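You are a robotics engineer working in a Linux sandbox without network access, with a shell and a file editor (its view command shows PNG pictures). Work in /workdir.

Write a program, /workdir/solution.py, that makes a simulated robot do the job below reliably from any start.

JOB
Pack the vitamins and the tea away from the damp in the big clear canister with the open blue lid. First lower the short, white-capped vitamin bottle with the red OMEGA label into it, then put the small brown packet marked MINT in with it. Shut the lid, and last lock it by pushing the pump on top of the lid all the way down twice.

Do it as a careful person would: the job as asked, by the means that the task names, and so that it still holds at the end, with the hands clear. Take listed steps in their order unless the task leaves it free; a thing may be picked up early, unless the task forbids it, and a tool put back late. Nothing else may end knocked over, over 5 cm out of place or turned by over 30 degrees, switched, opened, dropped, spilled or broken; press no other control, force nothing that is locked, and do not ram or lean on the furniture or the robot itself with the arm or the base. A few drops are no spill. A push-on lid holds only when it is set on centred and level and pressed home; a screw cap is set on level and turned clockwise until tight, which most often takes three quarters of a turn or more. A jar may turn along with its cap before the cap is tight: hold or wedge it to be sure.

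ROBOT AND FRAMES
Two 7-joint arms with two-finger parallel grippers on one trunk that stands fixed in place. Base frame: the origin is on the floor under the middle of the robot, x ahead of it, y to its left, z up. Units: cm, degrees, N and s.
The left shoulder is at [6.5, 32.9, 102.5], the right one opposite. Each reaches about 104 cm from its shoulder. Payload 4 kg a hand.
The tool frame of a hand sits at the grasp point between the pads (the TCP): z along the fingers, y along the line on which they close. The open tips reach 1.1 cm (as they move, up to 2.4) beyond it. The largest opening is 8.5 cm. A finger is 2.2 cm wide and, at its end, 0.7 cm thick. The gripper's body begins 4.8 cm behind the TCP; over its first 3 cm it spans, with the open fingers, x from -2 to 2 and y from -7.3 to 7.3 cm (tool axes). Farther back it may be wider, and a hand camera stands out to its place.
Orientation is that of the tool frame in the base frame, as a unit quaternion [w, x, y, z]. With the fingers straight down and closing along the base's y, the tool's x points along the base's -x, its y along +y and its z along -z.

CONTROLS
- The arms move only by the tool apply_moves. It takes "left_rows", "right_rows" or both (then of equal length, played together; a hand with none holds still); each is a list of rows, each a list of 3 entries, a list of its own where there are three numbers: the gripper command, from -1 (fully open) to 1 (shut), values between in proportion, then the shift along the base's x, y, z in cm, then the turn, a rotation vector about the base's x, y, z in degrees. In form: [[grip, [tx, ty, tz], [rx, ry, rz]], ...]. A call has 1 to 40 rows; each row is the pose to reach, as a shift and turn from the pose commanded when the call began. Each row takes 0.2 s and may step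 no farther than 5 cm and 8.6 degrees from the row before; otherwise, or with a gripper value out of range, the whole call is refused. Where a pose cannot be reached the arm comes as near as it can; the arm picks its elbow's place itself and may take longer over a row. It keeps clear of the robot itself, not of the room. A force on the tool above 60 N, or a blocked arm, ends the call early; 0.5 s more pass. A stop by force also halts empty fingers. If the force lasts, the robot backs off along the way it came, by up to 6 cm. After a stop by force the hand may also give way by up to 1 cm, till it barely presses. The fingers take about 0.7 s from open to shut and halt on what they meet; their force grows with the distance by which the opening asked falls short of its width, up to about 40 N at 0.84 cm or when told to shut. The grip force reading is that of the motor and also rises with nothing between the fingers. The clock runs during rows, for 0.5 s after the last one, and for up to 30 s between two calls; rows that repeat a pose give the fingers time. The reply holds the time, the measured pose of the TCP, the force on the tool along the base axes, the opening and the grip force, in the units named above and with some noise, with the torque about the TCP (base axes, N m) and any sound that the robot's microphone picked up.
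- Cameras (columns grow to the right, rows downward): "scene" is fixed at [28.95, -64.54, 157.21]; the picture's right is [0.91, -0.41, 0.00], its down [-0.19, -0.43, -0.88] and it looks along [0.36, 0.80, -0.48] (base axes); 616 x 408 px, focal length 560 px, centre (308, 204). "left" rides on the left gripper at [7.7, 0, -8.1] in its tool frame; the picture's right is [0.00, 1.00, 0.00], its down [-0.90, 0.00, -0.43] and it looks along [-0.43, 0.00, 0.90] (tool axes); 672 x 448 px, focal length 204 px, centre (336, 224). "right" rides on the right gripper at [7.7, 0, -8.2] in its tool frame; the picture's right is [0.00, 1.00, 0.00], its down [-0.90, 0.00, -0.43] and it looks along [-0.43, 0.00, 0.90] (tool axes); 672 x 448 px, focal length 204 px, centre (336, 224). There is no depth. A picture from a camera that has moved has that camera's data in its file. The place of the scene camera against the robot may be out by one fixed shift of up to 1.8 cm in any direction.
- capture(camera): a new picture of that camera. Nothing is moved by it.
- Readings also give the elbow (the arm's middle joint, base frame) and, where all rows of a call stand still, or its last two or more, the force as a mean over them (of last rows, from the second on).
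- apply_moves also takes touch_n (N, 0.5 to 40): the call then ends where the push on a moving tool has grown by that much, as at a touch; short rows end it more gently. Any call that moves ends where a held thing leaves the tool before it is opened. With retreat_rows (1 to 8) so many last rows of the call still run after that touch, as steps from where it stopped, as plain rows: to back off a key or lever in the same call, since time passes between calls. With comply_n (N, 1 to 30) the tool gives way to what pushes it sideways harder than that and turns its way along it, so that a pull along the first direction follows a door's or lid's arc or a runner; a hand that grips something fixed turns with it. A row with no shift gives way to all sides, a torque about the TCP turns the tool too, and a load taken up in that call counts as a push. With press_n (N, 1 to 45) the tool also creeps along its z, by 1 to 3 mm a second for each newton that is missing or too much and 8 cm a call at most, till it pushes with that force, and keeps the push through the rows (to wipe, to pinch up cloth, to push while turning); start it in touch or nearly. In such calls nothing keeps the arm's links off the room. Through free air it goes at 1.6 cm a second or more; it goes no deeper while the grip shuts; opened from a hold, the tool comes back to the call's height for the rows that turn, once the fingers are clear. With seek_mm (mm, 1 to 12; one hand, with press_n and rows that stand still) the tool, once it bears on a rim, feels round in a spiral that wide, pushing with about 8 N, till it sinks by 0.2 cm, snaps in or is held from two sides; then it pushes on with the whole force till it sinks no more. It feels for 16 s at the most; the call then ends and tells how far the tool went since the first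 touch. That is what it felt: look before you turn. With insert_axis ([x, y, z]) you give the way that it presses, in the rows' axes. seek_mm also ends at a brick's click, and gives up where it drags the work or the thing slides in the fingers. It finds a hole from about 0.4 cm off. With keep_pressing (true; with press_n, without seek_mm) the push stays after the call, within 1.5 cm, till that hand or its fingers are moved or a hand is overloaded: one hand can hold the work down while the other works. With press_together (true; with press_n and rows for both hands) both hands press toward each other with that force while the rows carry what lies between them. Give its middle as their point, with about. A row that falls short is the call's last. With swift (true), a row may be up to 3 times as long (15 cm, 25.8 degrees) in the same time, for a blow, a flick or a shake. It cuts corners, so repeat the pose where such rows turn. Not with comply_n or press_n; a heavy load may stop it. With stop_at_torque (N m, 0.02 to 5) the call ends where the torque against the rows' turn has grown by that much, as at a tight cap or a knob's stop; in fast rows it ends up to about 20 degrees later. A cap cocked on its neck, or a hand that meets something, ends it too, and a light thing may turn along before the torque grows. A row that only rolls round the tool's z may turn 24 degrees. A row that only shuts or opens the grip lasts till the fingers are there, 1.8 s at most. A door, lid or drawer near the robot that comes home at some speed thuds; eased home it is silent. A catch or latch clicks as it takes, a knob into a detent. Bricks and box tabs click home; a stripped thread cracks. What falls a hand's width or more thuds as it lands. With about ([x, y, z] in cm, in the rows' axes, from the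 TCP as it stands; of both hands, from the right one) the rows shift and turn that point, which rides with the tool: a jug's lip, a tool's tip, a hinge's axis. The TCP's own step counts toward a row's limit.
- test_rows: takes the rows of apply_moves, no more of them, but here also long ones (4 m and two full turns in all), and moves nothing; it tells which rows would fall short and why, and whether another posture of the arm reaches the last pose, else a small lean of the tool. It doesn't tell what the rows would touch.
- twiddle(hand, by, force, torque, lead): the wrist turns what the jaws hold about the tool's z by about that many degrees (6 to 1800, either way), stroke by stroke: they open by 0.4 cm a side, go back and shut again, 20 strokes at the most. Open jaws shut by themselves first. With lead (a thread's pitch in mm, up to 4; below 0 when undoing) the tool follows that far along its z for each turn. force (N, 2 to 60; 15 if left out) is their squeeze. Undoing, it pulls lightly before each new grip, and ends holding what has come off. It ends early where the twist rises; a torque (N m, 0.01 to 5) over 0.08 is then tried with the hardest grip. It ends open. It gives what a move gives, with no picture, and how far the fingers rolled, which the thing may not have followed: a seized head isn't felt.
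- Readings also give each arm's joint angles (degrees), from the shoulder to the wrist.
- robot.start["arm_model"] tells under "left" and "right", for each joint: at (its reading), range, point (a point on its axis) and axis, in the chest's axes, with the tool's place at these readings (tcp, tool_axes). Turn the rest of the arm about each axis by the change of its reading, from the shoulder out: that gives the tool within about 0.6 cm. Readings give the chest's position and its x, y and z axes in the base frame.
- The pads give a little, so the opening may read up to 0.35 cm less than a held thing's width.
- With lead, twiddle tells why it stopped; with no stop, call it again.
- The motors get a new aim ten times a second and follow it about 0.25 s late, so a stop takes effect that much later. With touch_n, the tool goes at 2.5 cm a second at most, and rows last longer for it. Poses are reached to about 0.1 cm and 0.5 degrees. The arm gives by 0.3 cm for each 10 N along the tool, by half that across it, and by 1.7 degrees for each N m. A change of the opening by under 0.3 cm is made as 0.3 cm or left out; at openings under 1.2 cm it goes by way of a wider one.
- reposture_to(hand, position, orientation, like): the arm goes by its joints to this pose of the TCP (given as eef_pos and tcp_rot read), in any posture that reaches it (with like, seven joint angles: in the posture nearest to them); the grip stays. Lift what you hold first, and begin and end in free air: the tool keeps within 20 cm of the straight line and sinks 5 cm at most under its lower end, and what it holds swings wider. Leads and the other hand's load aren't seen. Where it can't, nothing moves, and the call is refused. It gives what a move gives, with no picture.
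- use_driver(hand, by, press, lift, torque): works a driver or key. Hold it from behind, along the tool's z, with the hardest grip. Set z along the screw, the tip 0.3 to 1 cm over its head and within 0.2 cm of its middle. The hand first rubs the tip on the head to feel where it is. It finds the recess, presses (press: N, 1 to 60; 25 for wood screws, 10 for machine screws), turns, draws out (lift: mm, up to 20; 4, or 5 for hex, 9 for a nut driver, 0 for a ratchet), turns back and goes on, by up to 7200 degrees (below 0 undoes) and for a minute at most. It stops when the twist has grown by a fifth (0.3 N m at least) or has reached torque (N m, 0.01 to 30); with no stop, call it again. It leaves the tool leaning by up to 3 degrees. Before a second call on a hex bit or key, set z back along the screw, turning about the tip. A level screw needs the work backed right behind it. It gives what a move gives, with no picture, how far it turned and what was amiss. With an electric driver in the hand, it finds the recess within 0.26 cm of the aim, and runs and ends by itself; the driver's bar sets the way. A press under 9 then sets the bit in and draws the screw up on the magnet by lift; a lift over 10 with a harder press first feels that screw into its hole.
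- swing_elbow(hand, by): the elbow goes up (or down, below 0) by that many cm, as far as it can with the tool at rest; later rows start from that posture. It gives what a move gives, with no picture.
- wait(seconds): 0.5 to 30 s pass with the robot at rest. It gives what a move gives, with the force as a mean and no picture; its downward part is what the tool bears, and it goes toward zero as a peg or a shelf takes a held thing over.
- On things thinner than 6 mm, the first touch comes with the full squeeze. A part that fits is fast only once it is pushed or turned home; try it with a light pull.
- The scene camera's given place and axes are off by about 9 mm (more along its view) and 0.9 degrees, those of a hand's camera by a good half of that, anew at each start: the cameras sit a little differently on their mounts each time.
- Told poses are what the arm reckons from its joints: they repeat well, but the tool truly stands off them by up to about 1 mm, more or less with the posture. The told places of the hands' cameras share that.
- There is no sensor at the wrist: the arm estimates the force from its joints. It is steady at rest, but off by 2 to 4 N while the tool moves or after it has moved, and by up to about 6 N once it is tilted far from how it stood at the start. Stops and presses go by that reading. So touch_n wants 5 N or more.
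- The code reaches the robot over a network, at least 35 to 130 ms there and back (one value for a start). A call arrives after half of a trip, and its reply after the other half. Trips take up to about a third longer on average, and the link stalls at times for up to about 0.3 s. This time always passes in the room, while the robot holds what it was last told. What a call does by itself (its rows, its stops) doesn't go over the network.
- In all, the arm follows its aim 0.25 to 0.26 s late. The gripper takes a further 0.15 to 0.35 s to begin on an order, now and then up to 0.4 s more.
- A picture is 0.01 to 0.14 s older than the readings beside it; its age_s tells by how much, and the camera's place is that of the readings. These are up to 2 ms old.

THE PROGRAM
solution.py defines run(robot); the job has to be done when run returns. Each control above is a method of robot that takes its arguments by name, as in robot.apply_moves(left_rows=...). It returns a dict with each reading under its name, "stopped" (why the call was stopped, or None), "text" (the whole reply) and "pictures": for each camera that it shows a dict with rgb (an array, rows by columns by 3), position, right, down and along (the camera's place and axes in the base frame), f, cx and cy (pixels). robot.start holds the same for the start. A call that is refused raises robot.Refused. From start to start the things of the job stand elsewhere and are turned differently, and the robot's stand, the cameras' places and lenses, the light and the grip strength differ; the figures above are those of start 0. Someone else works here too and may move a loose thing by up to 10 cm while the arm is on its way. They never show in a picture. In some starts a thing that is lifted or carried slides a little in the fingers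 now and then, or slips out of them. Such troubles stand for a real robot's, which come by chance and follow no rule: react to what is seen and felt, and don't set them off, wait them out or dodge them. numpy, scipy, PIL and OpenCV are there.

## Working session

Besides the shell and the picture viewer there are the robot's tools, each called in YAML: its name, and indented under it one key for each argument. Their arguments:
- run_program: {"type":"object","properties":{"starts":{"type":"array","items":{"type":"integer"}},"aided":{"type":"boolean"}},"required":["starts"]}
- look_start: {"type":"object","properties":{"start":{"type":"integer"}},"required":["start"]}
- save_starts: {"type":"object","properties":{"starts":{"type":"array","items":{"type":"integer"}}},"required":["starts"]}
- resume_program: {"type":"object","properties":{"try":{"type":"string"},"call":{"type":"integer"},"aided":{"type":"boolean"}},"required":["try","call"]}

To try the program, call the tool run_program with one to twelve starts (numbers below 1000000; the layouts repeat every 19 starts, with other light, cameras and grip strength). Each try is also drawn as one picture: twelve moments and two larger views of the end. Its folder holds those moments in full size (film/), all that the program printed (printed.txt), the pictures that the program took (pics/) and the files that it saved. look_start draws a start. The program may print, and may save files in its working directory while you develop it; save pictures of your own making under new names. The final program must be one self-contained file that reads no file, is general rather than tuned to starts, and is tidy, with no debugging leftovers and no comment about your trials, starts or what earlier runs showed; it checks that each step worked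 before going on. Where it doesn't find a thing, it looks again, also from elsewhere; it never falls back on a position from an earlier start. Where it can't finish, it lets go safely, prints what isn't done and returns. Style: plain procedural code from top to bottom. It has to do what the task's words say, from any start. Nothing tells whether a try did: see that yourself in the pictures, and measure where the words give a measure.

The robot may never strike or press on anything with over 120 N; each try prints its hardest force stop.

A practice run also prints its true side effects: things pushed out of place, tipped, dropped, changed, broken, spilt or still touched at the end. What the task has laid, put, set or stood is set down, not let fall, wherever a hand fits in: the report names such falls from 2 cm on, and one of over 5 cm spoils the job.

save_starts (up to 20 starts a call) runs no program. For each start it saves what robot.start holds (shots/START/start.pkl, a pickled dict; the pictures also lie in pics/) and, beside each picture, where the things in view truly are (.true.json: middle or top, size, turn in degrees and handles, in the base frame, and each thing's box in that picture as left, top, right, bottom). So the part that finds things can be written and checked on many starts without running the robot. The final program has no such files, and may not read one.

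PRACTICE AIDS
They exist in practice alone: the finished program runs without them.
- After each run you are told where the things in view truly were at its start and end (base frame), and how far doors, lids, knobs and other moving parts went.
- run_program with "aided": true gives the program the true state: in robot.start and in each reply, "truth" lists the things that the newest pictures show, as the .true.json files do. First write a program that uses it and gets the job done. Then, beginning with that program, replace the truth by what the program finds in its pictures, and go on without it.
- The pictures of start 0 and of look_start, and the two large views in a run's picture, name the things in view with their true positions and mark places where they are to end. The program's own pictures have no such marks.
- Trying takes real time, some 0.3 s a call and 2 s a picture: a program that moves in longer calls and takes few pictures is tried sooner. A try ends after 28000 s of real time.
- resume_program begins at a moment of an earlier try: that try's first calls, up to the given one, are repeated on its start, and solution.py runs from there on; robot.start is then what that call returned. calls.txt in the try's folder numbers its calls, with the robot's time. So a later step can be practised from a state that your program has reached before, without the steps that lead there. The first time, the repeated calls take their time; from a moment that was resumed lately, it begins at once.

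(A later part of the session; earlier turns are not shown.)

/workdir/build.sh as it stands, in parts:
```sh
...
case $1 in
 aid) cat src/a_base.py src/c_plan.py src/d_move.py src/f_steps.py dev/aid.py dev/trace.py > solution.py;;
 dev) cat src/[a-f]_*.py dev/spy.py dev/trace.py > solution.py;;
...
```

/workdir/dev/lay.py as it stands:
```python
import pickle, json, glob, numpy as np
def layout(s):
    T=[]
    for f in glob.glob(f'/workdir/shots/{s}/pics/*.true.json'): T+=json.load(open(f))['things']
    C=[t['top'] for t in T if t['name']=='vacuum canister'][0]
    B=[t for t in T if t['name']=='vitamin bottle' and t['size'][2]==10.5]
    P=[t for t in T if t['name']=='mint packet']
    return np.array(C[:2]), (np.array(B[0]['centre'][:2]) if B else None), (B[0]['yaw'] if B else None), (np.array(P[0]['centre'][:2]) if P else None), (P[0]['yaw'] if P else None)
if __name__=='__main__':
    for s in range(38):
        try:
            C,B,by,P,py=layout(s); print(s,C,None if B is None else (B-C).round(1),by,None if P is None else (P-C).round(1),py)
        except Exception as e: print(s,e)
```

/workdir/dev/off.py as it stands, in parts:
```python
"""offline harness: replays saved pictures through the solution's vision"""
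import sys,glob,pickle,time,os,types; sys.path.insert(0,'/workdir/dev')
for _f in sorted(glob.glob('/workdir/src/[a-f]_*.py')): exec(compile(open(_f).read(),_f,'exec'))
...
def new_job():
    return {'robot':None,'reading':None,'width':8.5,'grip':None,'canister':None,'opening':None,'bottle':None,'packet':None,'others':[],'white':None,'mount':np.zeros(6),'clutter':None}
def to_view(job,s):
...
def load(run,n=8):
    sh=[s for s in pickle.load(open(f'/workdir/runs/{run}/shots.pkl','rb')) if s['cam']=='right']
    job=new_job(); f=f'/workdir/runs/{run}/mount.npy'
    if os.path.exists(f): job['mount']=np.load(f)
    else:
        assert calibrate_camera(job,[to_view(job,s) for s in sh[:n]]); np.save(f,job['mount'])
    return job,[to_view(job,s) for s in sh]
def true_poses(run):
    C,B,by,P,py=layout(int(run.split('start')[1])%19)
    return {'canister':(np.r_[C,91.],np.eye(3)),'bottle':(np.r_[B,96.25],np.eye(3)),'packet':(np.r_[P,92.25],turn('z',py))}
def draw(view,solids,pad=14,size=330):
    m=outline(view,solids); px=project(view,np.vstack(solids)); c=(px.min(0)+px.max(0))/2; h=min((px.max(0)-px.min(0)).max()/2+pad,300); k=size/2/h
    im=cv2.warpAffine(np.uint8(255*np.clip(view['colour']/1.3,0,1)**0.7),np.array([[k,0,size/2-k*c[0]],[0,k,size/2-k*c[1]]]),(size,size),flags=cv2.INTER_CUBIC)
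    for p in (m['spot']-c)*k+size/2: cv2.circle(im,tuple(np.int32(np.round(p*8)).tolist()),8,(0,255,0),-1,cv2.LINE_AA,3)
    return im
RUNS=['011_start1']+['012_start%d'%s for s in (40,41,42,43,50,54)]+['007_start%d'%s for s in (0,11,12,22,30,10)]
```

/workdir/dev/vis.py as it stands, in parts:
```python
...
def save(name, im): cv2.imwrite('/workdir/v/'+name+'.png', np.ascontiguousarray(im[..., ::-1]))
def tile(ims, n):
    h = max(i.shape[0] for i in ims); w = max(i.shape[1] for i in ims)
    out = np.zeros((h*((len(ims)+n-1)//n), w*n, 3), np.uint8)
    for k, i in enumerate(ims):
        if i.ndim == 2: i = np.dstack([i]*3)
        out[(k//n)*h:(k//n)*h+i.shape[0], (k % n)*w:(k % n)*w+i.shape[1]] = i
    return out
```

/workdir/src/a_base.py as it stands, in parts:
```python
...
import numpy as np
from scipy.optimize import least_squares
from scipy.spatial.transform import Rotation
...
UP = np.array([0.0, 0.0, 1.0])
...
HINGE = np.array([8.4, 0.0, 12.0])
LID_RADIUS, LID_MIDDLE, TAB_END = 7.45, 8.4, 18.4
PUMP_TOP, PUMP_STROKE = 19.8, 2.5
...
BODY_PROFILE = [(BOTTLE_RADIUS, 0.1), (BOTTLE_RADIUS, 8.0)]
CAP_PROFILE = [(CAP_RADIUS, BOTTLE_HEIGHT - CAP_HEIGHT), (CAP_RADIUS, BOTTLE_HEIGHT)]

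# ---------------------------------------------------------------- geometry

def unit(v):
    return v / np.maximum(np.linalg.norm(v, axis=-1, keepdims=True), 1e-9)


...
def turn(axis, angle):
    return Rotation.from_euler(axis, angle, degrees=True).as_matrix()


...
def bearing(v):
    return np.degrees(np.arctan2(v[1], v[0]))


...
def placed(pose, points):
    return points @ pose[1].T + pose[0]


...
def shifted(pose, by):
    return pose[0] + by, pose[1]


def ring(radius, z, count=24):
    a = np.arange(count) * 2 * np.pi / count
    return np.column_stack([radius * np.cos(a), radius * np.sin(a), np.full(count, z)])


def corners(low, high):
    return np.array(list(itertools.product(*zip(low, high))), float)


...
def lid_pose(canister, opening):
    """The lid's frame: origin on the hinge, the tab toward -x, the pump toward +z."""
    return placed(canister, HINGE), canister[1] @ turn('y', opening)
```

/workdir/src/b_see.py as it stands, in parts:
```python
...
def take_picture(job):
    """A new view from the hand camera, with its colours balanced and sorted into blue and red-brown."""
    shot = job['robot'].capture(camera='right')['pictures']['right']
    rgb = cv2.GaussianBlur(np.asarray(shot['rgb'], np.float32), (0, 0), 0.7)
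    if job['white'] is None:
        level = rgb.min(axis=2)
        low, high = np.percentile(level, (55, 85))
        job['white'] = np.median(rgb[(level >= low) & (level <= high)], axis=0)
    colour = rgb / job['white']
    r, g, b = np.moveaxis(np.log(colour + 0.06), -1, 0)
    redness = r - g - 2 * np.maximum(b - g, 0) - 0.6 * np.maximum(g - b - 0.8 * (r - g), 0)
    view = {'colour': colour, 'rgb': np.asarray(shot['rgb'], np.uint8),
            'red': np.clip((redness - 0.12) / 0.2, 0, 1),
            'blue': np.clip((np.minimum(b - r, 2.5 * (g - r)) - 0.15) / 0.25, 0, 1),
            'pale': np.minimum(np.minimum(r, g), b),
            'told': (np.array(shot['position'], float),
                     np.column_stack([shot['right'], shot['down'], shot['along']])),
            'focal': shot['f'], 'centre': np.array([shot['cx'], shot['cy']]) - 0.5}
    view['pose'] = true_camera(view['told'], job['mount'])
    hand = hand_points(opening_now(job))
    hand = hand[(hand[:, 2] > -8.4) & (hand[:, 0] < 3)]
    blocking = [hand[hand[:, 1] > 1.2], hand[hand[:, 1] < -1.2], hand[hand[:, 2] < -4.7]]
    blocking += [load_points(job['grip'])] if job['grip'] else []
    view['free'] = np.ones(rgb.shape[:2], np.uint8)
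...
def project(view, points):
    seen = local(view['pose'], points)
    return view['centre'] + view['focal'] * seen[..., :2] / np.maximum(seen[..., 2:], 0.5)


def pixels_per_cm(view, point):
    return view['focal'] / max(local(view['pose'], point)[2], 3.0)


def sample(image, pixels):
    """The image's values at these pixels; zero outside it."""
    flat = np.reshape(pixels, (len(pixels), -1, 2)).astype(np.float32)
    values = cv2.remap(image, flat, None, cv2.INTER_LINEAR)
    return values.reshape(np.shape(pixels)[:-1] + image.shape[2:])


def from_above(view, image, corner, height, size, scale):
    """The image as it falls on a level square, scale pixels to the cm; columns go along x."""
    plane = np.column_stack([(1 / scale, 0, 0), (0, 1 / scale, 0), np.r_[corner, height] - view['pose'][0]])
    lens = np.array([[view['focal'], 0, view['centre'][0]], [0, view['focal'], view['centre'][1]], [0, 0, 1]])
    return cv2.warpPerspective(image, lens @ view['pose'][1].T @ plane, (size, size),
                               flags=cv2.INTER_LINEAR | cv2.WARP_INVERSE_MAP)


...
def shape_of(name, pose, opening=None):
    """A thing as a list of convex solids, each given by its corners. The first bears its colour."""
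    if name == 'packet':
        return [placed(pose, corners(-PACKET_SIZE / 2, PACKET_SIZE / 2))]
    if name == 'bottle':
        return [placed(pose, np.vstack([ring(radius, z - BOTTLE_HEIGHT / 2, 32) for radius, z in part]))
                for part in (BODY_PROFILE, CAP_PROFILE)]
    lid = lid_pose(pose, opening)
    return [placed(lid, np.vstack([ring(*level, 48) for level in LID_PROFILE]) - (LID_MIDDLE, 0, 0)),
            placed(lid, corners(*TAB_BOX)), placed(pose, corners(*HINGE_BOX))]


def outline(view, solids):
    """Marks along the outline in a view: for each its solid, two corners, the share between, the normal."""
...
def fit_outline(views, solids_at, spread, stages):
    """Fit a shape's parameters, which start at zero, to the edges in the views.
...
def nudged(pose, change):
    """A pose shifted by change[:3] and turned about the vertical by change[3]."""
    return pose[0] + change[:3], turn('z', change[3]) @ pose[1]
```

View /workdir/v/a.png

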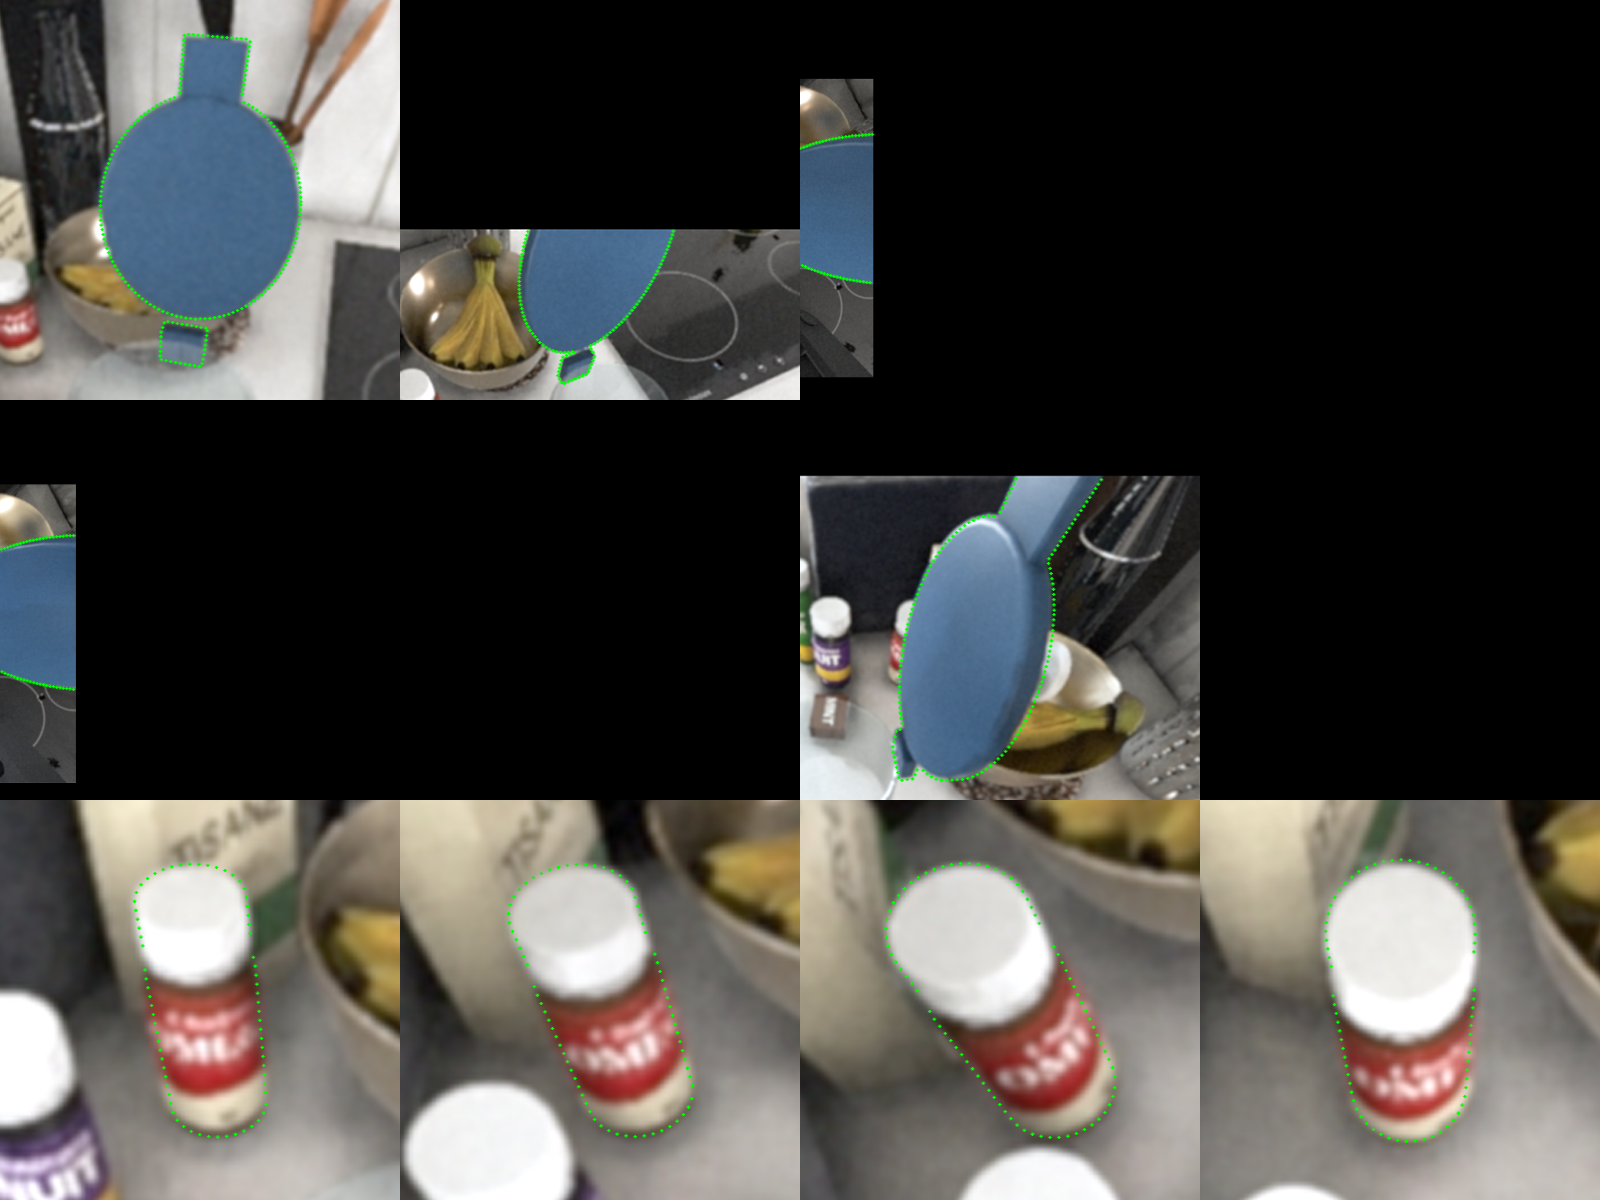

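```bash
cd /workdir; python3 - <<'E'
import re
p='src/a_base.py'; s=open(p).read()
a=s.index('LID_RADIUS, LID_MIDDLE'); b=s.index('\n\n# ---------------------------------------------------------------- geometry')
s=s[:a]+'''LID_RADIUS, LID_MIDDLE, TAB_END, LID_OPEN = 7.4, 8.35, 18.35, 100.0
LID_PROFILE = [(7.1, -0.93), (7.37, -0.6), (7.37, 0.35), (7.2, 0.55)]
TAB_BOX = (-TAB_END, -1.93, -0.64), (-15, 1.93, 0.1)
HINGE_BOX = (7.6, -1.93, 8.45), (9.0, 1.93, 11.6)
PUMP_TOP, PUMP_STROKE = 19.8, 2.5
BOTTLE_RADIUS, BOTTLE_HEIGHT, CAP_RADIUS = 2.6, 10.5, 2.4
BOTTLE_PARTS = [(2.5, 1.7, 7.4), (2.37, 8.55, 10.4), (2.5, 0.1, 1.7)]  # label, cap, foot: radius, from, to
PACKET_SIZE = np.array([6.0, 5.0, 2.45])
'''+s[b:]
s=s.replace("from scipy.optimize","from scipy import ndimage\nfrom scipy.optimize")
open(p,'w').write(s)
p='src/b_see.py'; s=open(p).read()
s=s.replace('''        return [placed(pose, corners(-PACKET_SIZE / 2, PACKET_SIZE / 2))]''','''        return [placed(pose, corners(0.05 - PACKET_SIZE / 2, PACKET_SIZE / 2 - 0.05))]''')
s=s.replace('''        return [placed(pose, np.vstack([ring(radius, z - BOTTLE_HEIGHT / 2, 32) for radius, z in part]))
                for part in (BODY_PROFILE, CAP_PROFILE)]''','''        return [placed(pose, np.vstack([ring(radius, z - BOTTLE_HEIGHT / 2, 32) for z in ends]))
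                for radius, *ends in BOTTLE_PARTS]''')
s=s.replace("""            'pale': np.minimum(np.minimum(r, g), b),
""","""            'white': np.clip((colour.min(axis=2) / (colour.max(axis=2) + 0.12) - 0.6) / 0.15, 0, 1),
""")
s=s.replace("job['white']","job['balance']")
open(p,'w').write(s)
open('src/b_see2.py','w').write('''

# ---------------------------------------------------------------- finding things

def typical(support):
    """The mean support over the views that show the thing; zero if none does."""
    shown = support[~np.isnan(support)]
    return shown.mean() if len(shown) else 0.0


def fit_canister(views, pose, opening, spread, stages):
    """The canister's pose and its lid's opening that best match the views, and the support."""
    change, support = fit_outline(views, lambda c: shape_of('canister', nudged(pose, c), opening + c[4]),
                                  np.array(spread), stages)
    return nudged(pose, change), opening + change[4], support


def find_canister(view, opening):
    """The canister's rough pose from the big blue disc of its lid in one view, or None."""
    blue = ndimage.binary_fill_holes(view['blue'] * view['free'] > 0.5).astype(np.uint8)
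    inside = cv2.distanceTransform(blue, cv2.DIST_L2, 3)
    if inside.max() < 10:
        return None
    kernel = cv2.getStructuringElement(cv2.MORPH_ELLIPSE, (int(1.2 * inside.max()) | 1,) * 2)
    borders = cv2.findContours(cv2.morphologyEx(blue, cv2.MORPH_OPEN, kernel), cv2.RETR_EXTERNAL,
                               cv2.CHAIN_APPROX_NONE)[0]
    border = (max(borders, key=cv2.contourArea)[:, 0] - view['centre']) / view['focal']
    rays = unit(np.c_[border, np.ones(len(border))]) @ view['pose'][1].T
    middle = view['pose'][0] + unit(rays.mean(0)) * LID_RADIUS / np.sin(np.arccos((rays @ rays.T).min()) / 2)
    best, best_support = None, 0.65
    for yaw in range(-60, 61, 30):
        pose = np.zeros(3), turn('z', yaw)
        pose = shifted(pose, middle - placed(lid_pose(pose, opening), np.array([-LID_MIDDLE, 0, 0])))
        pose, _, support = fit_canister([view], pose, opening, (3, 3, 3, 20, 0.5),
                                        [('blue', 2.5), ('blue', 1.5), ('blue', 0.7), ('colour', 0.4)])
        if typical(support) > best_support:
            best, best_support = pose, typical(support)
    return best


def red_spots(views, centre):
    """Places just over the counter that look red or brown from all sides, the clearest first."""
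    corner, size, scale = centre[:2] - 50, 200, 2
    red, seen = (sum(from_above(view, layer(view), corner, centre[2] + 2.4, size, scale) for view in views)
                 for layer in (lambda view: view['red'] * view['free'], lambda view: np.float32(view['free'])))
    share = cv2.GaussianBlur(red / np.maximum(seen, 0.6 * len(views)), (0, 0), 1.2 * scale)
    rows, columns = np.nonzero((share == ndimage.maximum_filter(share, 4 * scale + 1)) & (share > 0.15))
    order = np.argsort(-share[rows, columns])[:6]
    return [np.r_[corner + np.array([columns[k], rows[k]]) / scale, centre[2]] for k in order]


def resting_poses(name):
    """The ways a thing can rest on the counter, as (height of its middle, rotation), the usual first."""
    if name == 'bottle':
        return [[(BOTTLE_HEIGHT / 2, np.eye(3))],
                [(BOTTLE_RADIUS, turn('z', yaw) @ turn('y', 90)) for yaw in range(0, 360, 20)]]
    flat, *on_edge = ([(height / 2, turn('z', yaw) @ tipped) for yaw in range(0, 180, 15)]
                      for height, tipped in zip(PACKET_SIZE[::-1], (np.eye(3), turn('x', 90), turn('y', 90))))
    return [flat, sum(on_edge, [])]


def colour_match(views, name, pose, shifts):
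    """For each shift of a pose, how well the thing is red inside its outline only, with a white cap if any."""
    solids, middle = shape_of(name, pose), pose[0]
    sums, counts = np.zeros((2, len(shifts))), np.zeros(2)
    for view in views:
        marks = outline(view, solids)
        if len(marks['spot']) < 8:
            continue
        spots = marks['spot'] + (project(view, middle + shifts) - project(view, middle))[:, None]
        out = 0.45 * pixels_per_cm(view, middle) * marks['normal']
        red = sample(view['red'], spots - out) - sample(view['red'], spots + out)
        for part, values in enumerate((red, sample(view['white'], spots - out))):
            sums[part] += values[:, marks['part'] == part].sum(1) * 0.45 / np.linalg.norm(out[0])
            counts[part] += (marks['part'] == part).sum() * 0.45 / np.linalg.norm(out[0])
    red, white = sums / np.maximum(counts, 1)[:, None]
    return red * white if name == 'bottle' else red


def fit_thing(views, name, pose, reach):
    """A resting thing's pose that best matches the views, and the support in each."""
    stages = [('colour', reach), ('colour', reach / 2), ('colour', 0.15)]
    change, support = fit_outline(views, lambda c: shape_of(name, nudged(pose, c)),
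                                  np.array([1, 1, 0.03, 15]), stages)
    return nudged(pose, change), support


def find_thing(job, views, name):
    """The pose of the bottle or of the packet on the counter, or None."""
    other = job['packet' if name == 'bottle' else 'bottle']
    spots = [spot for spot in red_spots(views, job['canister'][0])
             if name == 'bottle' or other is None or np.linalg.norm((spot - other[0])[:2]) > 3.5]
    shifts = np.array(list(itertools.product(np.arange(-3, 3.1, 0.5), np.arange(-3, 3.1, 0.5), [0])))
    best, best_merit = None, 0.0
    for restings in resting_poses(name):
        guesses = []
        for spot, (height, axes) in itertools.product(spots, restings):
            match = colour_match(views, name, (spot + height * UP, axes), shifts)
            guesses.append((match.max(), (spot + height * UP + shifts[match.argmax()], axes)))
        for _, guess in sorted(guesses, key=lambda guess: -guess[0])[:4]:
            pose, support = fit_thing(views, name, guess, 0.7)
            match = colour_match(views, name, pose, np.zeros((1, 3)))[0]
            if DEBUG: print('   ', name, pose[0], round(_, 2), round(match, 2), support)
            if match * typical(support) > best_merit:
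                best, best_merit = pose, match * typical(support)
        if best_merit > 10.5:
            break
    return best
''')
E
sed -i "s/'white':None/'balance':None/; s/^import sys,glob/DEBUG=False\nimport sys,glob/" dev/off.py
cd dev; cat > t4.py <<'E'
from off import *
import off
off.DEBUG=len(sys.argv)>1
for run in RUNS if len(sys.argv)<2 else sys.argv[1:]:
    job,V=load(run); T=true_poses(run); V=[v for v in V if v['tag'] not in ('recheck','lower_in','shut_lid','pump')]
    t=time.time(); v0=dict(V[0],pose=V[0]['told']); c0=find_canister(v0,100); t1=time.time()
    c,op,s=fit_canister(V,c0,100,(3,3,3,10,3),[('blue',2.5),('blue',1),('colour',0.4),('colour',0.2)]); t2=time.time()
    print(run,c0[0]-T['canister'][0],round(bearing(c0[1][:,0]),1),'|',c[0]-T['canister'][0],round(bearing(c[1][:,0]),1),round(op,1),s,'%.1f %.1f'%(t1-t,t2-t1))
    job['canister']=c
    for n in ('bottle','packet'):
        t=time.time(); p=job[n]=find_thing(job,V,n)
        print('   ',n,p[0]-T[n][0],round((bearing(p[1][:,0])-bearing(T[n][1][:,0])+90)%180-90,1),p[1][2,2].round(),'%.1fs'%(time.time()-t))
E
python3 t4.py; python3 t4.py 012_start42
```

```text
011_start1 [ 0.09  0.69 -0.77] -0.4 | [-0.15  0.08 -0.18] 0.1 99.8 [0.93 0.88 0.96 0.99 0.98 0.97 0.96 0.98] 0.2 0.1
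    bottle [-0.27  0.03 -0.1 ] -4.1 1.0 1.8s
    packet [-0.14  0.07 -0.18] -0.3 1.0 0.7s
012_start40 [-0.02  0.5   0.53] -0.4 | [0.14 0.02 0.07] -0.0 100.0 [0.93 0.94 0.9  1.   0.97 0.98 0.97 0.95] 0.2 0.1
    bottle [ 0.09 -0.08  0.12] -0.8 1.0 1.8s
    packet [ 0.2  -0.03  0.01] -0.1 1.0 0.8s
012_start41 [-0.11  0.29  0.75] -1.2 | [-0.1   0.04 -0.06] -0.1 99.8 [0.96 0.98 0.94 1.   0.97 0.98 0.98 0.97] 0.2 0.1
    bottle [-0.16 -0.05 -0.03] -0.0 1.0 1.9s
    packet [-0.04 -0.01 -0.13] -0.4 1.0 0.8s
012_start42 [ 0.72 -0.47 -0.72] 0.2 | [ 0.13 -0.06  0.02] -0.1 99.7 [0.95 0.94 0.96 0.99 0.94 1.   0.97 1.  ] 0.2 0.1
    bottle [ 0.06 -0.15  0.04] -1.3 1.0 1.8s
    packet [ 0.16 -0.11 -0.07] -0.2 1.0 0.7s
012_start43 [-0.38 -0.48  0.42] 0.8 | [ 0.08 -0.1  -0.05] 0.2 100.0 [0.95 0.96 0.96 0.98 0.96 0.99 0.98] 0.2 0.1
    bottle [ 0.02 -0.12 -0.05] -0.3 1.0 1.7s
    packet [ 0.16 -0.1  -0.1 ] 0.5 1.0 0.7s
012_start50 [-0.1   0.22 -0.17] 0.5 | [-0.1   0.08  0.03] 0.3 100.1 [0.94 0.99 0.92 0.99 0.98 0.97 0.89 0.92] 0.2 0.1
    bottle [-0.12  0.11  0.02] -0.5 1.0 1.9s
    packet [-0.07  0.   -0.03] 0.4 1.0 0.8s
012_start54 [ 0.29  0.13 -0.08] 0.3 | [0.01 0.06 0.05] -0.1 100.1 [0.94 0.96 0.96 0.98 0.96 0.99 1.   1.  ] 0.2 0.1
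    bottle [-0.01  0.    0.05] -0.1 1.0 1.9s
    packet [ 0.08  0.04 -0.03] -0.3 1.0 0.8s
007_start0 [ 0.11  0.12 -0.39] -0.4 | [-0.06  0.04 -0.24] 0.2 99.8 [0.93 0.89 0.91 0.98 0.97 0.99 0.97 0.96 0.98] 0.2 0.1
    bottle [-0.22 -0.07 -0.15] 0.8 1.0 2.1s
    packet [-0.   -0.07 -0.28] 0.4 1.0 1.0s
007_start11 [-0.92  0.41  0.62] -1.0 | [ 0.05  0.03 -0.03] 0.2 100.1 [0.94 0.96 0.95 0.96 0.98 0.96 0.97 0.96 0.95] 0.2 0.1
    bottle [-0.02  0.01 -0.01] 2.9 1.0 2.2s
    packet [ 0.09 -0.03 -0.1 ] 0.2 1.0 0.9s
007_start12 [ 1.09 -0.7  -0.37] -0.3 | [-0.05 -0.02  0.03] 0.1 100.5 [0.95 0.97 0.92 0.97 0.97 0.98 0.99 0.88 0.92] 0.2 0.1
    bottle [-0.02  0.03  0.04] -2.2 1.0 2.2s
    packet [-0.   -0.    0.03] 0.0 1.0 1.0s
007_start22 [0.25 0.71 0.56] -1.6 | [-0.06  0.1  -0.09] 0.1 100.1 [0.94 0.95 0.85 0.98 0.91 0.98 0.97 0.91 0.98] 0.2 0.2
    bottle [-0.28  0.02 -0.03] -3.1 1.0 2.4s
    packet [-0.05  0.03 -0.13] 0.0 1.0 1.1s
007_start30 [-0.11  0.02  0.83] 1.1 | [0.08 0.1  0.01] -0.0 100.0 [0.97 0.98 0.93 1.   0.98 1.   0.95 0.95 1.  ] 0.2 0.1
    bottle [0.02 0.1  0.02] 1.1 1.0 2.1s
    packet [ 0.11  0.05 -0.05] 0.3 1.0 0.9s
007_start10 [-0.49  0.19 -0.67] 0.4 | [-0.09  0.13 -0.08] -0.2 100.0 [0.97 0.96 0.94 0.99 0.99 0.98 0.96 0.97 0.98] 0.2 0.1
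    bottle [-0.1   0.06 -0.07] -9.3 1.0 2.1s
    packet [ 0.9  19.68  1.23] 16.8 0.0 1.0s
012_start42 [ 0.72 -0.47 -0.72] 0.2 | [ 0.13 -0.06  0.02] -0.1 99.7 [0.95 0.94 0.96 0.99 0.94 1.   0.97 1.  ] 0.2 0.1
    bottle [68.86 12.05 96.29] 0.8 0.74 [0.85 0.87 0.95 0.77 0.79 0.9  0.92 0.84]
    bottle [47.58  6.1  96.28] 0.31 0.3 [0.44 0.34 0.27 0.23 0.37 0.03 0.37 0.29]
    bottle [50.46 23.07 96.28] 0.13 0.07 [0.22 0.17 0.22 0.58 0.25 0.23 0.17 0.61]
    bottle [37.19 25.41 96.24] 0.08 0.08 [0.27 0.48 0.31  nan  nan 0.03 0.03 0.44]
    bottle [47.44  6.55 93.59] 0.67 0.68 [0.6  0.27 0.42 0.37 0.49 0.32 0.21 0.17]
    bottle [48.47  7.09 93.6 ] 0.64 0.68 [0.57 0.31 0.55 0.42 0.45 0.32 0.19 0.22]
    bottle [48.15  6.5  93.59] 0.62 0.65 [0.26 0.3  0.18 0.25 0.27 0.28 0.31 0.18]
    bottle [48.86  7.3  93.56] 0.6 0.79 [0.55 0.39 0.52 0.46 0.46 0.43 0.19 0.2 ]
    bottle [ 0.06 -0.15  0.04] -1.3 1.0 1.9s
    packet [48.46  7.09 92.18] 0.79 0.88 [0.89 0.88 0.97 1.   1.   0.82 0.99 0.96]
    packet [48.46  7.09 92.18] 0.6 0.88 [0.89 0.88 0.97 1.   1.   0.8  0.99 0.96]
    packet [48.46  7.09 92.18] 0.55 0.88 [0.91 0.88 0.97 1.   1.   0.8  0.99 0.96]
    packet [48.26  6.38 92.22] 0.4 0.39 [0.7  0.79 0.77 0.69 0.78 0.74 0.78 0.75]
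    packet [46.88  6.24 93.98] 0.43 0.4 [0.71 0.54 0.6  0.67 0.35 0.54 0.5  0.44]
    packet [48.5   5.84 94.  ] 0.38 0.38 [0.66 0.31 0.65 0.43 0.57 0.79 0.42 0.42]
    packet [46.63  6.72 93.48] 0.37 0.35 [0.61 0.52 0.57 0.47 0.32 0.49 0.49 0.41]
    packet [47.13  6.42 93.98] 0.37 0.38 [0.55 0.39 0.6  0.37 0.45 0.37 0.35 0.35]
    packet [ 0.16 -0.11 -0.07] -0.2 1.0 0.8s
```

```bash
cd /workdir/dev; python3 t4.py 007_start10; cat > t2.py <<'E'
from off import *
job,V=load('007_start10'); T=true_poses('007_start10'); print(T, job['balance'])
print(red_spots(V,T['canister'][0]))
ims=[]
for v in V[:8]: ims.append(draw(v,shape_of('packet',T['packet']),pad=30,size=240))
for v in V[:8]: ims.append(draw(dict(v,colour=np.dstack([v['red']]*3)),shape_of('packet',T['packet']),pad=30,size=240))
save('a',tile(ims,8))
E
python3 t2.py
```

```text
007_start10 [-0.49  0.19 -0.67] 0.4 | [-0.09  0.13 -0.08] -0.2 100.0 [0.97 0.96 0.94 0.99 0.99 0.98 0.96 0.97 0.98] 0.2 0.1
    bottle [71.5   9.96 96.18] 0.72 0.63 [0.7  0.91 0.84 0.77 0.87 0.89 0.93 0.7  0.83]
    bottle [37.43 36.78 96.18] 0.13 0.13 [0.11 0.17 0.43  nan 0.19 0.37  nan 0.1   nan]
    bottle [43.9  34.71 96.16] 0.12 0.12 [0.33 0.2  0.49  nan 0.23 0.39  nan 0.1   nan]
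    bottle [55.09 17.34 96.18] 0.1 0.07 [0.3  0.25 0.25 0.33 0.26 0.22 0.16 0.3  0.42]
    bottle [70.77  8.77 93.51] 0.37 0.28 [0.18 0.4  0.18 0.11 0.19 0.33 0.33 0.14 0.36]
    bottle [71.26  9.81 93.5 ] 0.34 0.35 [0.17 0.18 0.18 0.3  0.21 0.21 0.24 0.24 0.35]
    bottle [71.11  9.4  93.51] 0.29 0.3 [0.28 0.36 0.23 0.17 0.23 0.35 0.26 0.16 0.26]
    bottle [71.08  9.67 93.51] 0.28 0.21 [0.23 0.28 0.25 0.21 0.21 0.2  0.29 0.23 0.25]
    bottle [-0.1   0.06 -0.07] -9.3 1.0 2.1s
    packet [58.51 21.15 92.15] 0.17 0.18 [0.43 0.42 0.63 0.43 0.28 0.36 0.62 0.22 0.47]
    packet [58.38 21.55 92.14] 0.17 0.18 [0.48 0.4  0.63 0.39 0.41 0.31 0.5  0.33 0.4 ]
    packet [58.07 22.33 92.13] 0.17 0.18 [0.53 0.63 0.59 0.19 0.32 0.3  0.63 0.36 0.49]
    packet [58.5  21.65 92.16] 0.17 0.17 [0.58 0.49 0.52 0.15 0.32 0.38 0.71 0.37 0.4 ]
    packet [55.9  22.08 93.48] 0.19 0.2 [0.57 0.6  0.45  nan 0.48 0.48 0.58 0.47 0.69]
    packet [57.44 21.18 93.88] 0.19 0.19 [0.61 0.48 0.47 0.38 0.44 0.5  0.61 0.55 0.51]
    packet [37.98 33.45 93.93] 0.19 0.18 [0.24 0.11 0.36  nan 0.11 0.36  nan 0.22 0.07]
    packet [56.97 21.78 93.9 ] 0.19 0.19 [0.41 0.51 0.57 0.62 0.55 0.53 0.53 0.47 0.75]
    packet [ 0.9  19.68  1.23] 16.8 0.0 0.9s
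{'canister': (array([ 59.5, -13. ,  91. ]), array([[1., 0., 0.],
       [0., 1., 0.],
       [0., 0., 1.]])), 'bottle': (array([71.6 ,  9.9 , 96.25]), array([[1., 0., 0.],
       [0., 1., 0.],
       [0., 0., 1.]])), 'packet': (array([55.  ,  2.4 , 92.25]), array([[-0.09, -1.  ,  0.  ],
       [ 1.  , -0.09,  0.  ],
       [ 0.  ,  0.  ,  1.  ]]))} [151.52 143.42 134.83]
[array([72. ,  9.5, 91. ]), array([36.5, 36.5, 91. ]), array([39.5, 29. , 91. ]), array([56., 19., 91.]), array([44.5, 34.5, 91. ]), array([31. , 36.5, 91. ])]
```

View /workdir/v/a.png

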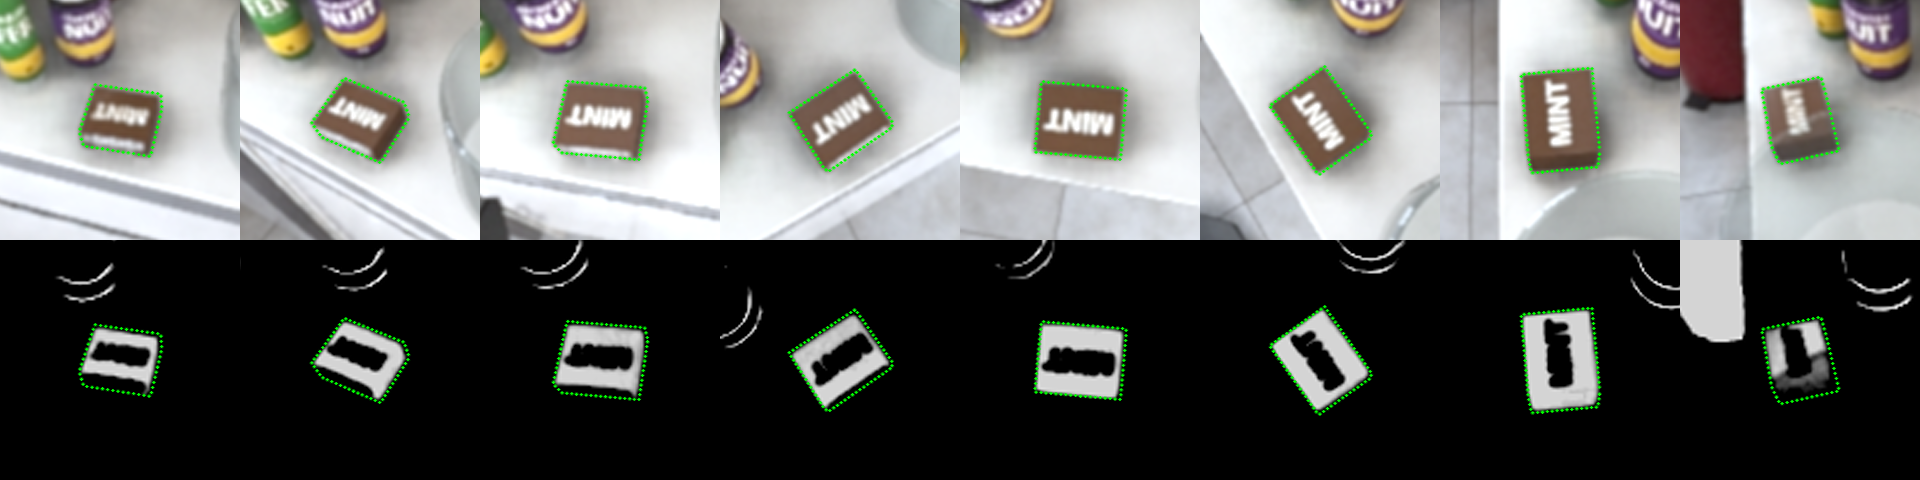

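```bash
cd /workdir; python3 - <<'E'
p='src/b_see2.py'; s=open(p).read()
s=s.replace('''    share = cv2.GaussianBlur(red / np.maximum(seen, 0.6 * len(views)), (0, 0), 1.2 * scale)
    rows, columns = np.nonzero((share == ndimage.maximum_filter(share, 4 * scale + 1)) & (share > 0.15))
''','''    share = ndimage.grey_closing(red / np.maximum(seen, 0.6 * len(views)), 2 * scale + 1)
    share = ndimage.gaussian_filter(share, 1.2 * scale) - ndimage.gaussian_filter(share, 4 * scale)
    rows, columns = np.nonzero((share == ndimage.maximum_filter(share, 4 * scale + 1)) & (share > 0.08))
    if DEBUG: print(np.sort(-share[rows, columns]))
''')
s=s.replace("best, best_merit = None, 0.0\n    for restings","best, best_merit = None, 0.3\n    for restings")
s=s.replace("if best_merit > 10.5","if best_merit > 0.5")
s=s.replace("if DEBUG: print('   ', name","if DEBUG and match * typical(support) > 0.2: print('   ', name")
open(p,'w').write(s)
E
cd dev; python3 t4.py 011_start1 012_start{40,41,42,43,50,54} 007_start{0,11,12,22,30,10} | awk '!s[$0]++' | cut -c1-130 | grep -v '^\[.*xx'
```

```text
011_start1 [ 0.09  0.69 -0.77] -0.4 | [-0.15  0.08 -0.18] 0.1 99.8 [0.93 0.88 0.96 0.99 0.98 0.97 0.96 0.98] 0.2 0.1
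[-0.62 -0.61 -0.46 -0.16 -0.12 -0.11 -0.1  -0.09 -0.08 -0.08 -0.08]
    bottle [78.53 12.23 96.15] 0.81 0.75 [0.91 0.88 0.91 0.8  0.76 0.86 0.86 0.82]
    bottle [-0.27  0.03 -0.1 ] -4.1 1.0 0.4s
    packet [63.26  5.06 92.06] 0.66 0.65 [0.98 0.8  0.97 0.9  1.   1.   0.91 0.99]
    packet [63.26  5.07 92.06] 0.48 0.65 [0.98 0.8  0.97 0.89 1.   1.   0.91 1.  ]
    packet [63.26  5.07 92.07] 0.46 0.65 [0.98 0.82 0.97 0.9  1.   1.   0.91 0.99]
    packet [-0.14  0.07 -0.18] -0.3 1.0 0.3s
012_start40 [-0.02  0.5   0.53] -0.4 | [0.14 0.02 0.07] -0.0 100.0 [0.93 0.94 0.9  1.   0.97 0.98 0.97 0.95] 0.2 0.1
[-0.63 -0.59 -0.45 -0.15 -0.12 -0.11 -0.1  -0.09 -0.08 -0.08]
    bottle [73.89 17.12 96.37] 0.69 0.61 [0.76 0.77 0.84 0.68 0.77 0.78 0.85 0.78]
    bottle [58.81 10.32 93.7 ] 0.58 0.68 [0.24 0.18 0.21 0.46 0.51 0.39 0.2  0.28]
    bottle [58.83 10.28 93.62] 0.51 0.69 [0.1  0.14 0.3  0.45 0.5  0.53 0.19 0.23]
    bottle [ 0.09 -0.08  0.12] -0.8 1.0 1.8s
    packet [59.6  10.17 92.25] 0.64 0.72 [0.96 0.88 0.85 1.   1.   0.77 0.91 0.93]
    packet [59.6  10.17 92.25] 0.62 0.72 [0.96 0.88 0.85 1.   1.   0.8  0.9  0.93]
    packet [59.6  10.17 92.26] 0.43 0.72 [0.96 0.88 0.84 1.   1.   0.78 0.93 0.96]
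    packet [59.61 10.18 92.27] 0.39 0.72 [0.96 0.89 0.84 1.   1.   0.83 0.9  0.9 ]
    packet [ 0.21 -0.02  0.02] 0.6 1.0 0.3s
012_start41 [-0.11  0.29  0.75] -1.2 | [-0.1   0.04 -0.06] -0.1 99.8 [0.96 0.98 0.94 1.   0.97 0.98 0.98 0.97] 0.2 0.1
[-0.63 -0.6  -0.46 -0.13 -0.12 -0.12 -0.1  -0.1  -0.09 -0.09 -0.09]
    bottle [73.64 17.15 96.22] 0.81 0.74 [0.88 0.86 0.91 0.85 0.78 0.91 0.85 0.86]
    bottle [-0.16 -0.05 -0.03] -0.0 1.0 0.4s
    packet [61.06  9.99 92.12] 0.61 0.65 [0.93 0.89 1.   0.97 0.95 0.88 0.97 0.82]
    packet [61.06  9.99 92.12] 0.5 0.65 [0.93 0.89 1.   0.97 0.95 0.88 0.97 0.82]
    packet [61.06  9.99 92.12] 0.45 0.65 [0.93 0.89 1.   0.97 0.95 0.88 0.97 0.82]
    packet [-0.04 -0.01 -0.13] -0.4 1.0 0.3s
012_start42 [ 0.72 -0.47 -0.72] 0.2 | [ 0.13 -0.06  0.02] -0.1 99.7 [0.95 0.94 0.96 0.99 0.94 1.   0.97 1.  ] 0.2 0.1
[-0.68 -0.61 -0.44 -0.13 -0.12 -0.12 -0.11 -0.1  -0.1  -0.1  -0.09 -0.09 -0.09 -0.09 -0.09 -0.08]
    bottle [68.86 12.05 96.29] 0.8 0.74 [0.85 0.87 0.95 0.77 0.79 0.9  0.92 0.84]
    bottle [ 0.06 -0.15  0.04] -1.3 1.0 0.4s
    packet [48.46  7.09 92.18] 0.78 0.88 [0.89 0.88 0.97 1.   1.   0.82 0.99 0.96]
    packet [48.46  7.09 92.18] 0.59 0.88 [0.89 0.88 0.97 1.   1.   0.8  0.99 0.96]
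    packet [48.46  7.09 92.18] 0.55 0.88 [0.91 0.88 0.97 1.   1.   0.8  0.99 0.96]
    packet [48.26  6.38 92.22] 0.4 0.39 [0.7  0.79 0.77 0.69 0.78 0.74 0.78 0.75]
    packet [ 0.16 -0.11 -0.07] -0.2 1.0 0.3s
012_start43 [-0.38 -0.48  0.42] 0.8 | [ 0.08 -0.1  -0.05] 0.2 100.0 [0.95 0.96 0.96 0.98 0.96 0.99 0.98] 0.2 0.1
[-0.69 -0.61 -0.46 -0.22 -0.14 -0.12 -0.11 -0.1  -0.1  -0.1  -0.09 -0.09]
    bottle [78.82 17.08 96.2 ] 0.82 0.77 [0.83 0.95 0.95 0.8  0.88 0.91 0.82]
    bottle [ 0.02 -0.12 -0.05] -0.3 1.0 0.4s
    packet [58.56 14.1  92.15] 0.67 0.74 [1.   1.   1.   1.   1.   0.91 0.92]
    packet [58.56 14.1  92.15] 0.66 0.74 [1.   1.   1.   0.98 1.   0.91 0.92]
    packet [58.57 14.1  92.16] 0.41 0.74 [0.98 1.   1.   1.   1.   0.91 0.92]
    packet [58.22 13.61 92.19] 0.39 0.37 [0.67 0.73 0.64 0.61 0.53 0.61 0.79]
    packet [ 0.16 -0.1  -0.1 ] 0.5 1.0 0.3s
012_start50 [-0.1   0.22 -0.17] 0.5 | [-0.1   0.08  0.03] 0.3 100.1 [0.94 0.99 0.92 0.99 0.98 0.97 0.89 0.92] 0.2 0.1
[-0.65 -0.47 -0.43 -0.17 -0.15 -0.11 -0.11 -0.1  -0.1  -0.09 -0.09 -0.09]
    bottle [58.68  3.71 96.27] 0.65 0.53 [0.82 0.77 0.8  0.89 0.88 0.91 0.87 0.88]
    bottle [50.97  5.59 93.65] 0.7 0.77 [0.35 0.47 0.3  0.36 0.44 0.33 0.4  0.33]
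    bottle [50.98  5.05 93.64] 0.69 0.72 [0.28 0.39 0.44 0.3  0.44 0.49 0.38 0.31]
    bottle [50.97  6.75 93.59] 0.64 0.74 [0.31 0.36 0.27 0.42 0.5  0.38 0.45 0.34]
    bottle [50.98  6.75 93.59] 0.63 0.74 [0.29 0.33 0.29 0.44 0.5  0.34 0.41 0.36]
    bottle [-0.12  0.11  0.02] -0.5 1.0 1.9s
    packet [50.93  6.   92.23] 0.76 0.75 [1.   1.   0.97 0.78 0.95 0.92 0.96 0.72]
    packet [50.93  6.   92.22] 0.56 0.75 [1.   1.   0.97 0.78 0.97 0.91 0.96 0.74]
    packet [50.93  6.   92.22] 0.52 0.75 [1.   1.   0.97 0.76 0.95 0.92 0.96 0.74]
    packet [-0.07  0.   -0.03] 0.4 1.0 0.3s
012_start54 [ 0.29  0.13 -0.08] 0.3 | [0.01 0.06 0.05] -0.1 100.1 [0.94 0.96 0.96 0.98 0.96 0.99 1.   1.  ] 0.2 0.1
[-0.62 -0.57 -0.45 -0.16 -0.13 -0.12 -0.11 -0.1  -0.1  -0.1  -0.09 -0.09 -0.09 -0.09]
    bottle [68.79 12.2  96.3 ] 0.88 0.81 [0.86 0.94 0.95 0.88 0.79 0.9  0.87 0.85]
    bottle [-0.01  0.    0.05] -0.1 1.0 0.4s
    packet [60.08  4.74 92.22] 0.58 0.64 [0.91 1.   1.   0.85 0.97 0.97 1.   1.  ]
    packet [60.08  4.74 92.22] 0.51 0.64 [0.91 1.   1.   0.85 0.98 0.97 1.   1.  ]
    packet [60.06  4.73 92.26] 0.37 0.63 [0.91 1.   1.   0.85 0.92 0.97 1.   0.99]
    packet [59.35  4.81 92.25] 0.35 0.35 [0.65 0.58 0.68 0.67 0.79 0.78 0.64 0.64]
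    packet [ 0.08  0.04 -0.03] -0.3 1.0 0.3s
007_start0 [ 0.11  0.12 -0.39] -0.4 | [-0.06  0.04 -0.24] 0.2 99.8 [0.93 0.89 0.91 0.98 0.97 0.99 0.97 0.96 0.98] 0.2 0.1
[-0.59 -0.55 -0.43 -0.19 -0.16 -0.16 -0.14]
    bottle [76.58 20.83 96.1 ] 0.71 0.62 [0.65 0.85 0.71 0.68 0.8  0.86 0.85 0.91 0.84]
    bottle [-0.22 -0.07 -0.15] 0.8 1.0 2.2s
    packet [65.3  10.03 91.97] 0.65 0.66 [1.   0.91 0.97 0.98 1.   0.85 0.93 0.95 0.97]
    packet [65.3  10.03 91.97] 0.52 0.66 [1.   0.91 0.97 0.98 1.   0.85 0.93 0.95 0.97]
    packet [65.3  10.03 91.97] 0.44 0.66 [1.   0.91 0.97 0.98 1.   0.85 0.93 0.96 0.97]
    packet [65.58  9.37 92.  ] 0.37 0.32 [0.49 0.54 0.75 0.77 0.75 0.68 0.65 0.55 0.64]
    packet [-0.   -0.07 -0.28] 0.4 1.0 0.4s
007_start11 [-0.92  0.41  0.62] -1.0 | [ 0.05  0.03 -0.03] 0.2 100.1 [0.94 0.96 0.95 0.96 0.98 0.96 0.97 0.96 0.95] 0.2 0.1
[-0.6  -0.46 -0.44 -0.23 -0.14 -0.13 -0.13 -0.12 -0.1  -0.1  -0.1  -0.1 ]
    bottle [71.08 16.21 96.24] 0.68 0.61 [0.72 0.84 0.69 0.68 0.79 0.81 0.74 0.7  0.81]
    bottle [-0.02  0.01 -0.01] 2.9 1.0 2.3s
    packet [53.49 11.27 92.15] 0.61 0.63 [0.88 0.97 0.96 1.   0.98 0.79 0.9  0.93 0.91]
    packet [53.49 11.27 92.15] 0.43 0.63 [0.88 0.97 0.96 1.   0.98 0.79 0.9  0.93 0.91]
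    packet [53.49 11.27 92.15] 0.42 0.63 [0.88 0.97 0.96 1.   0.98 0.79 0.9  0.93 0.89]
    packet [53.18 10.65 92.17] 0.38 0.34 [0.65 0.63 0.84 0.61 0.69 0.59 0.67 0.56 0.73]
    packet [ 0.09 -0.03 -0.1 ] 0.2 1.0 0.4s
007_start12 [ 1.09 -0.7  -0.37] -0.3 | [-0.05 -0.02  0.03] 0.1 100.5 [0.95 0.97 0.92 0.97 0.97 0.98 0.99 0.88 0.92] 0.2 0.1
[-0.65 -0.53 -0.44 -0.19 -0.15 -0.14 -0.11 -0.11 -0.08 -0.08]
    bottle [58.78  3.63 96.29] 0.73 0.68 [0.94 0.85 0.9  0.89 0.84 0.91 0.86 0.87 0.83]
    bottle [-0.02  0.03  0.04] -2.2 1.0 0.5s
    packet [51.    6.   92.28] 0.75 0.78 [1.   1.   1.   0.86 0.9  0.97 0.99 0.98 0.72]
    packet [51.    6.   92.28] 0.56 0.78 [1.   1.   1.   0.86 0.9  0.97 0.99 0.98 0.72]
    packet [51.    6.   92.28] 0.54 0.78 [1.   1.   1.   0.86 0.9  0.97 0.99 1.   0.72]
    packet [50.5   6.53 92.27] 0.42 0.43 [0.46 0.62 0.51 0.54 0.47 0.49 0.68 0.55 0.51]
    packet [-0.   -0.    0.03] 0.0 1.0 0.4s
007_start22 [0.25 0.71 0.56] -1.6 | [-0.06  0.1  -0.09] 0.1 100.1 [0.94 0.95 0.85 0.98 0.91 0.98 0.97 0.91 0.98] 0.2 0.2
[-0.56 -0.55 -0.46 -0.2  -0.12 -0.11 -0.1  -0.09 -0.09]
    bottle [73.52 17.22 96.22] 0.63 0.6 [0.81 0.88 0.84 0.86 0.84 0.93 0.86 0.41 0.8 ]
    bottle [60.9   9.66 93.48] 0.62 0.64 [0.18 0.22 0.39 0.21 0.31 0.45 0.42 0.38 0.34]
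    bottle [-0.28  0.02 -0.03] -3.1 1.0 2.1s
    packet [61.05 10.03 92.12] 0.55 0.55 [0.91 0.85 0.88 0.89 0.82 0.85 0.93 0.8  0.84]
    packet [61.04 10.03 92.12] 0.47 0.55 [0.91 0.85 0.88 0.89 0.78 0.85 0.93 0.78 0.85]
    packet [61.04 10.03 92.12] 0.4 0.55 [0.91 0.85 0.88 0.89 0.8  0.85 0.93 0.8  0.84]
    packet [-0.05  0.03 -0.13] 0.0 1.0 1.0s
007_start30 [-0.11  0.02  0.83] 1.1 | [0.08 0.1  0.01] -0.0 100.0 [0.97 0.98 0.93 1.   0.98 1.   0.95 0.95 1.  ] 0.2 0.1
[-0.61 -0.5  -0.45 -0.22 -0.14 -0.13 -0.13 -0.11 -0.11 -0.09 -0.09 -0.09]
    bottle [71.12 16.3  96.27] 0.71 0.7 [0.72 0.84 0.77 0.68 0.79 0.87 0.96 0.91 0.83]
    bottle [0.02 0.1  0.02] 1.1 1.0 0.5s
    packet [53.51 11.35 92.2 ] 0.69 0.71 [1.   1.   1.   1.   0.92 0.81 0.96 1.   0.92]
    packet [53.51 11.36 92.2 ] 0.48 0.71 [1.   1.   1.   1.   0.92 0.81 0.94 1.   0.92]
    packet [53.52 11.35 92.2 ] 0.47 0.71 [1.   1.   1.   1.   0.92 0.81 0.96 1.   0.92]
    packet [53.16 10.75 92.19] 0.41 0.34 [0.62 0.8  0.83 0.61 0.74 0.58 0.69 0.76 0.77]
    packet [ 0.11  0.05 -0.05] 0.3 1.0 0.4s
007_start10 [-0.49  0.19 -0.67] 0.4 | [-0.09  0.13 -0.08] -0.2 100.0 [0.97 0.96 0.94 0.99 0.99 0.98 0.96 0.97 0.98] 0.2 0.1
[-0.63 -0.56 -0.43 -0.16 -0.13 -0.12 -0.1  -0.1  -0.1  -0.09 -0.09 -0.09 -0.08]
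    bottle [71.5   9.96 96.18] 0.72 0.63 [0.7  0.91 0.84 0.77 0.87 0.89 0.93 0.7  0.83]
    bottle [-0.1   0.06 -0.07] -9.3 1.0 0.4s
    packet [54.94  2.48 92.14] 0.63 0.68 [1.   0.82 1.   0.98 1.   1.   0.94 1.   0.93]
    packet [54.94  2.48 92.14] 0.55 0.68 [1.   0.82 1.   0.98 1.   1.   0.94 1.   0.92]
    packet [54.41  2.97 92.11] 0.4 0.35 [0.66 0.67 0.73 0.72 0.63 0.69 0.74 0.56 0.6 ]
    packet [54.94  2.48 92.14] 0.4 0.68 [1.   0.82 1.   0.97 1.   1.   0.94 1.   0.93]
    packet [-0.06  0.08 -0.11] -0.1 1.0 0.4s
```

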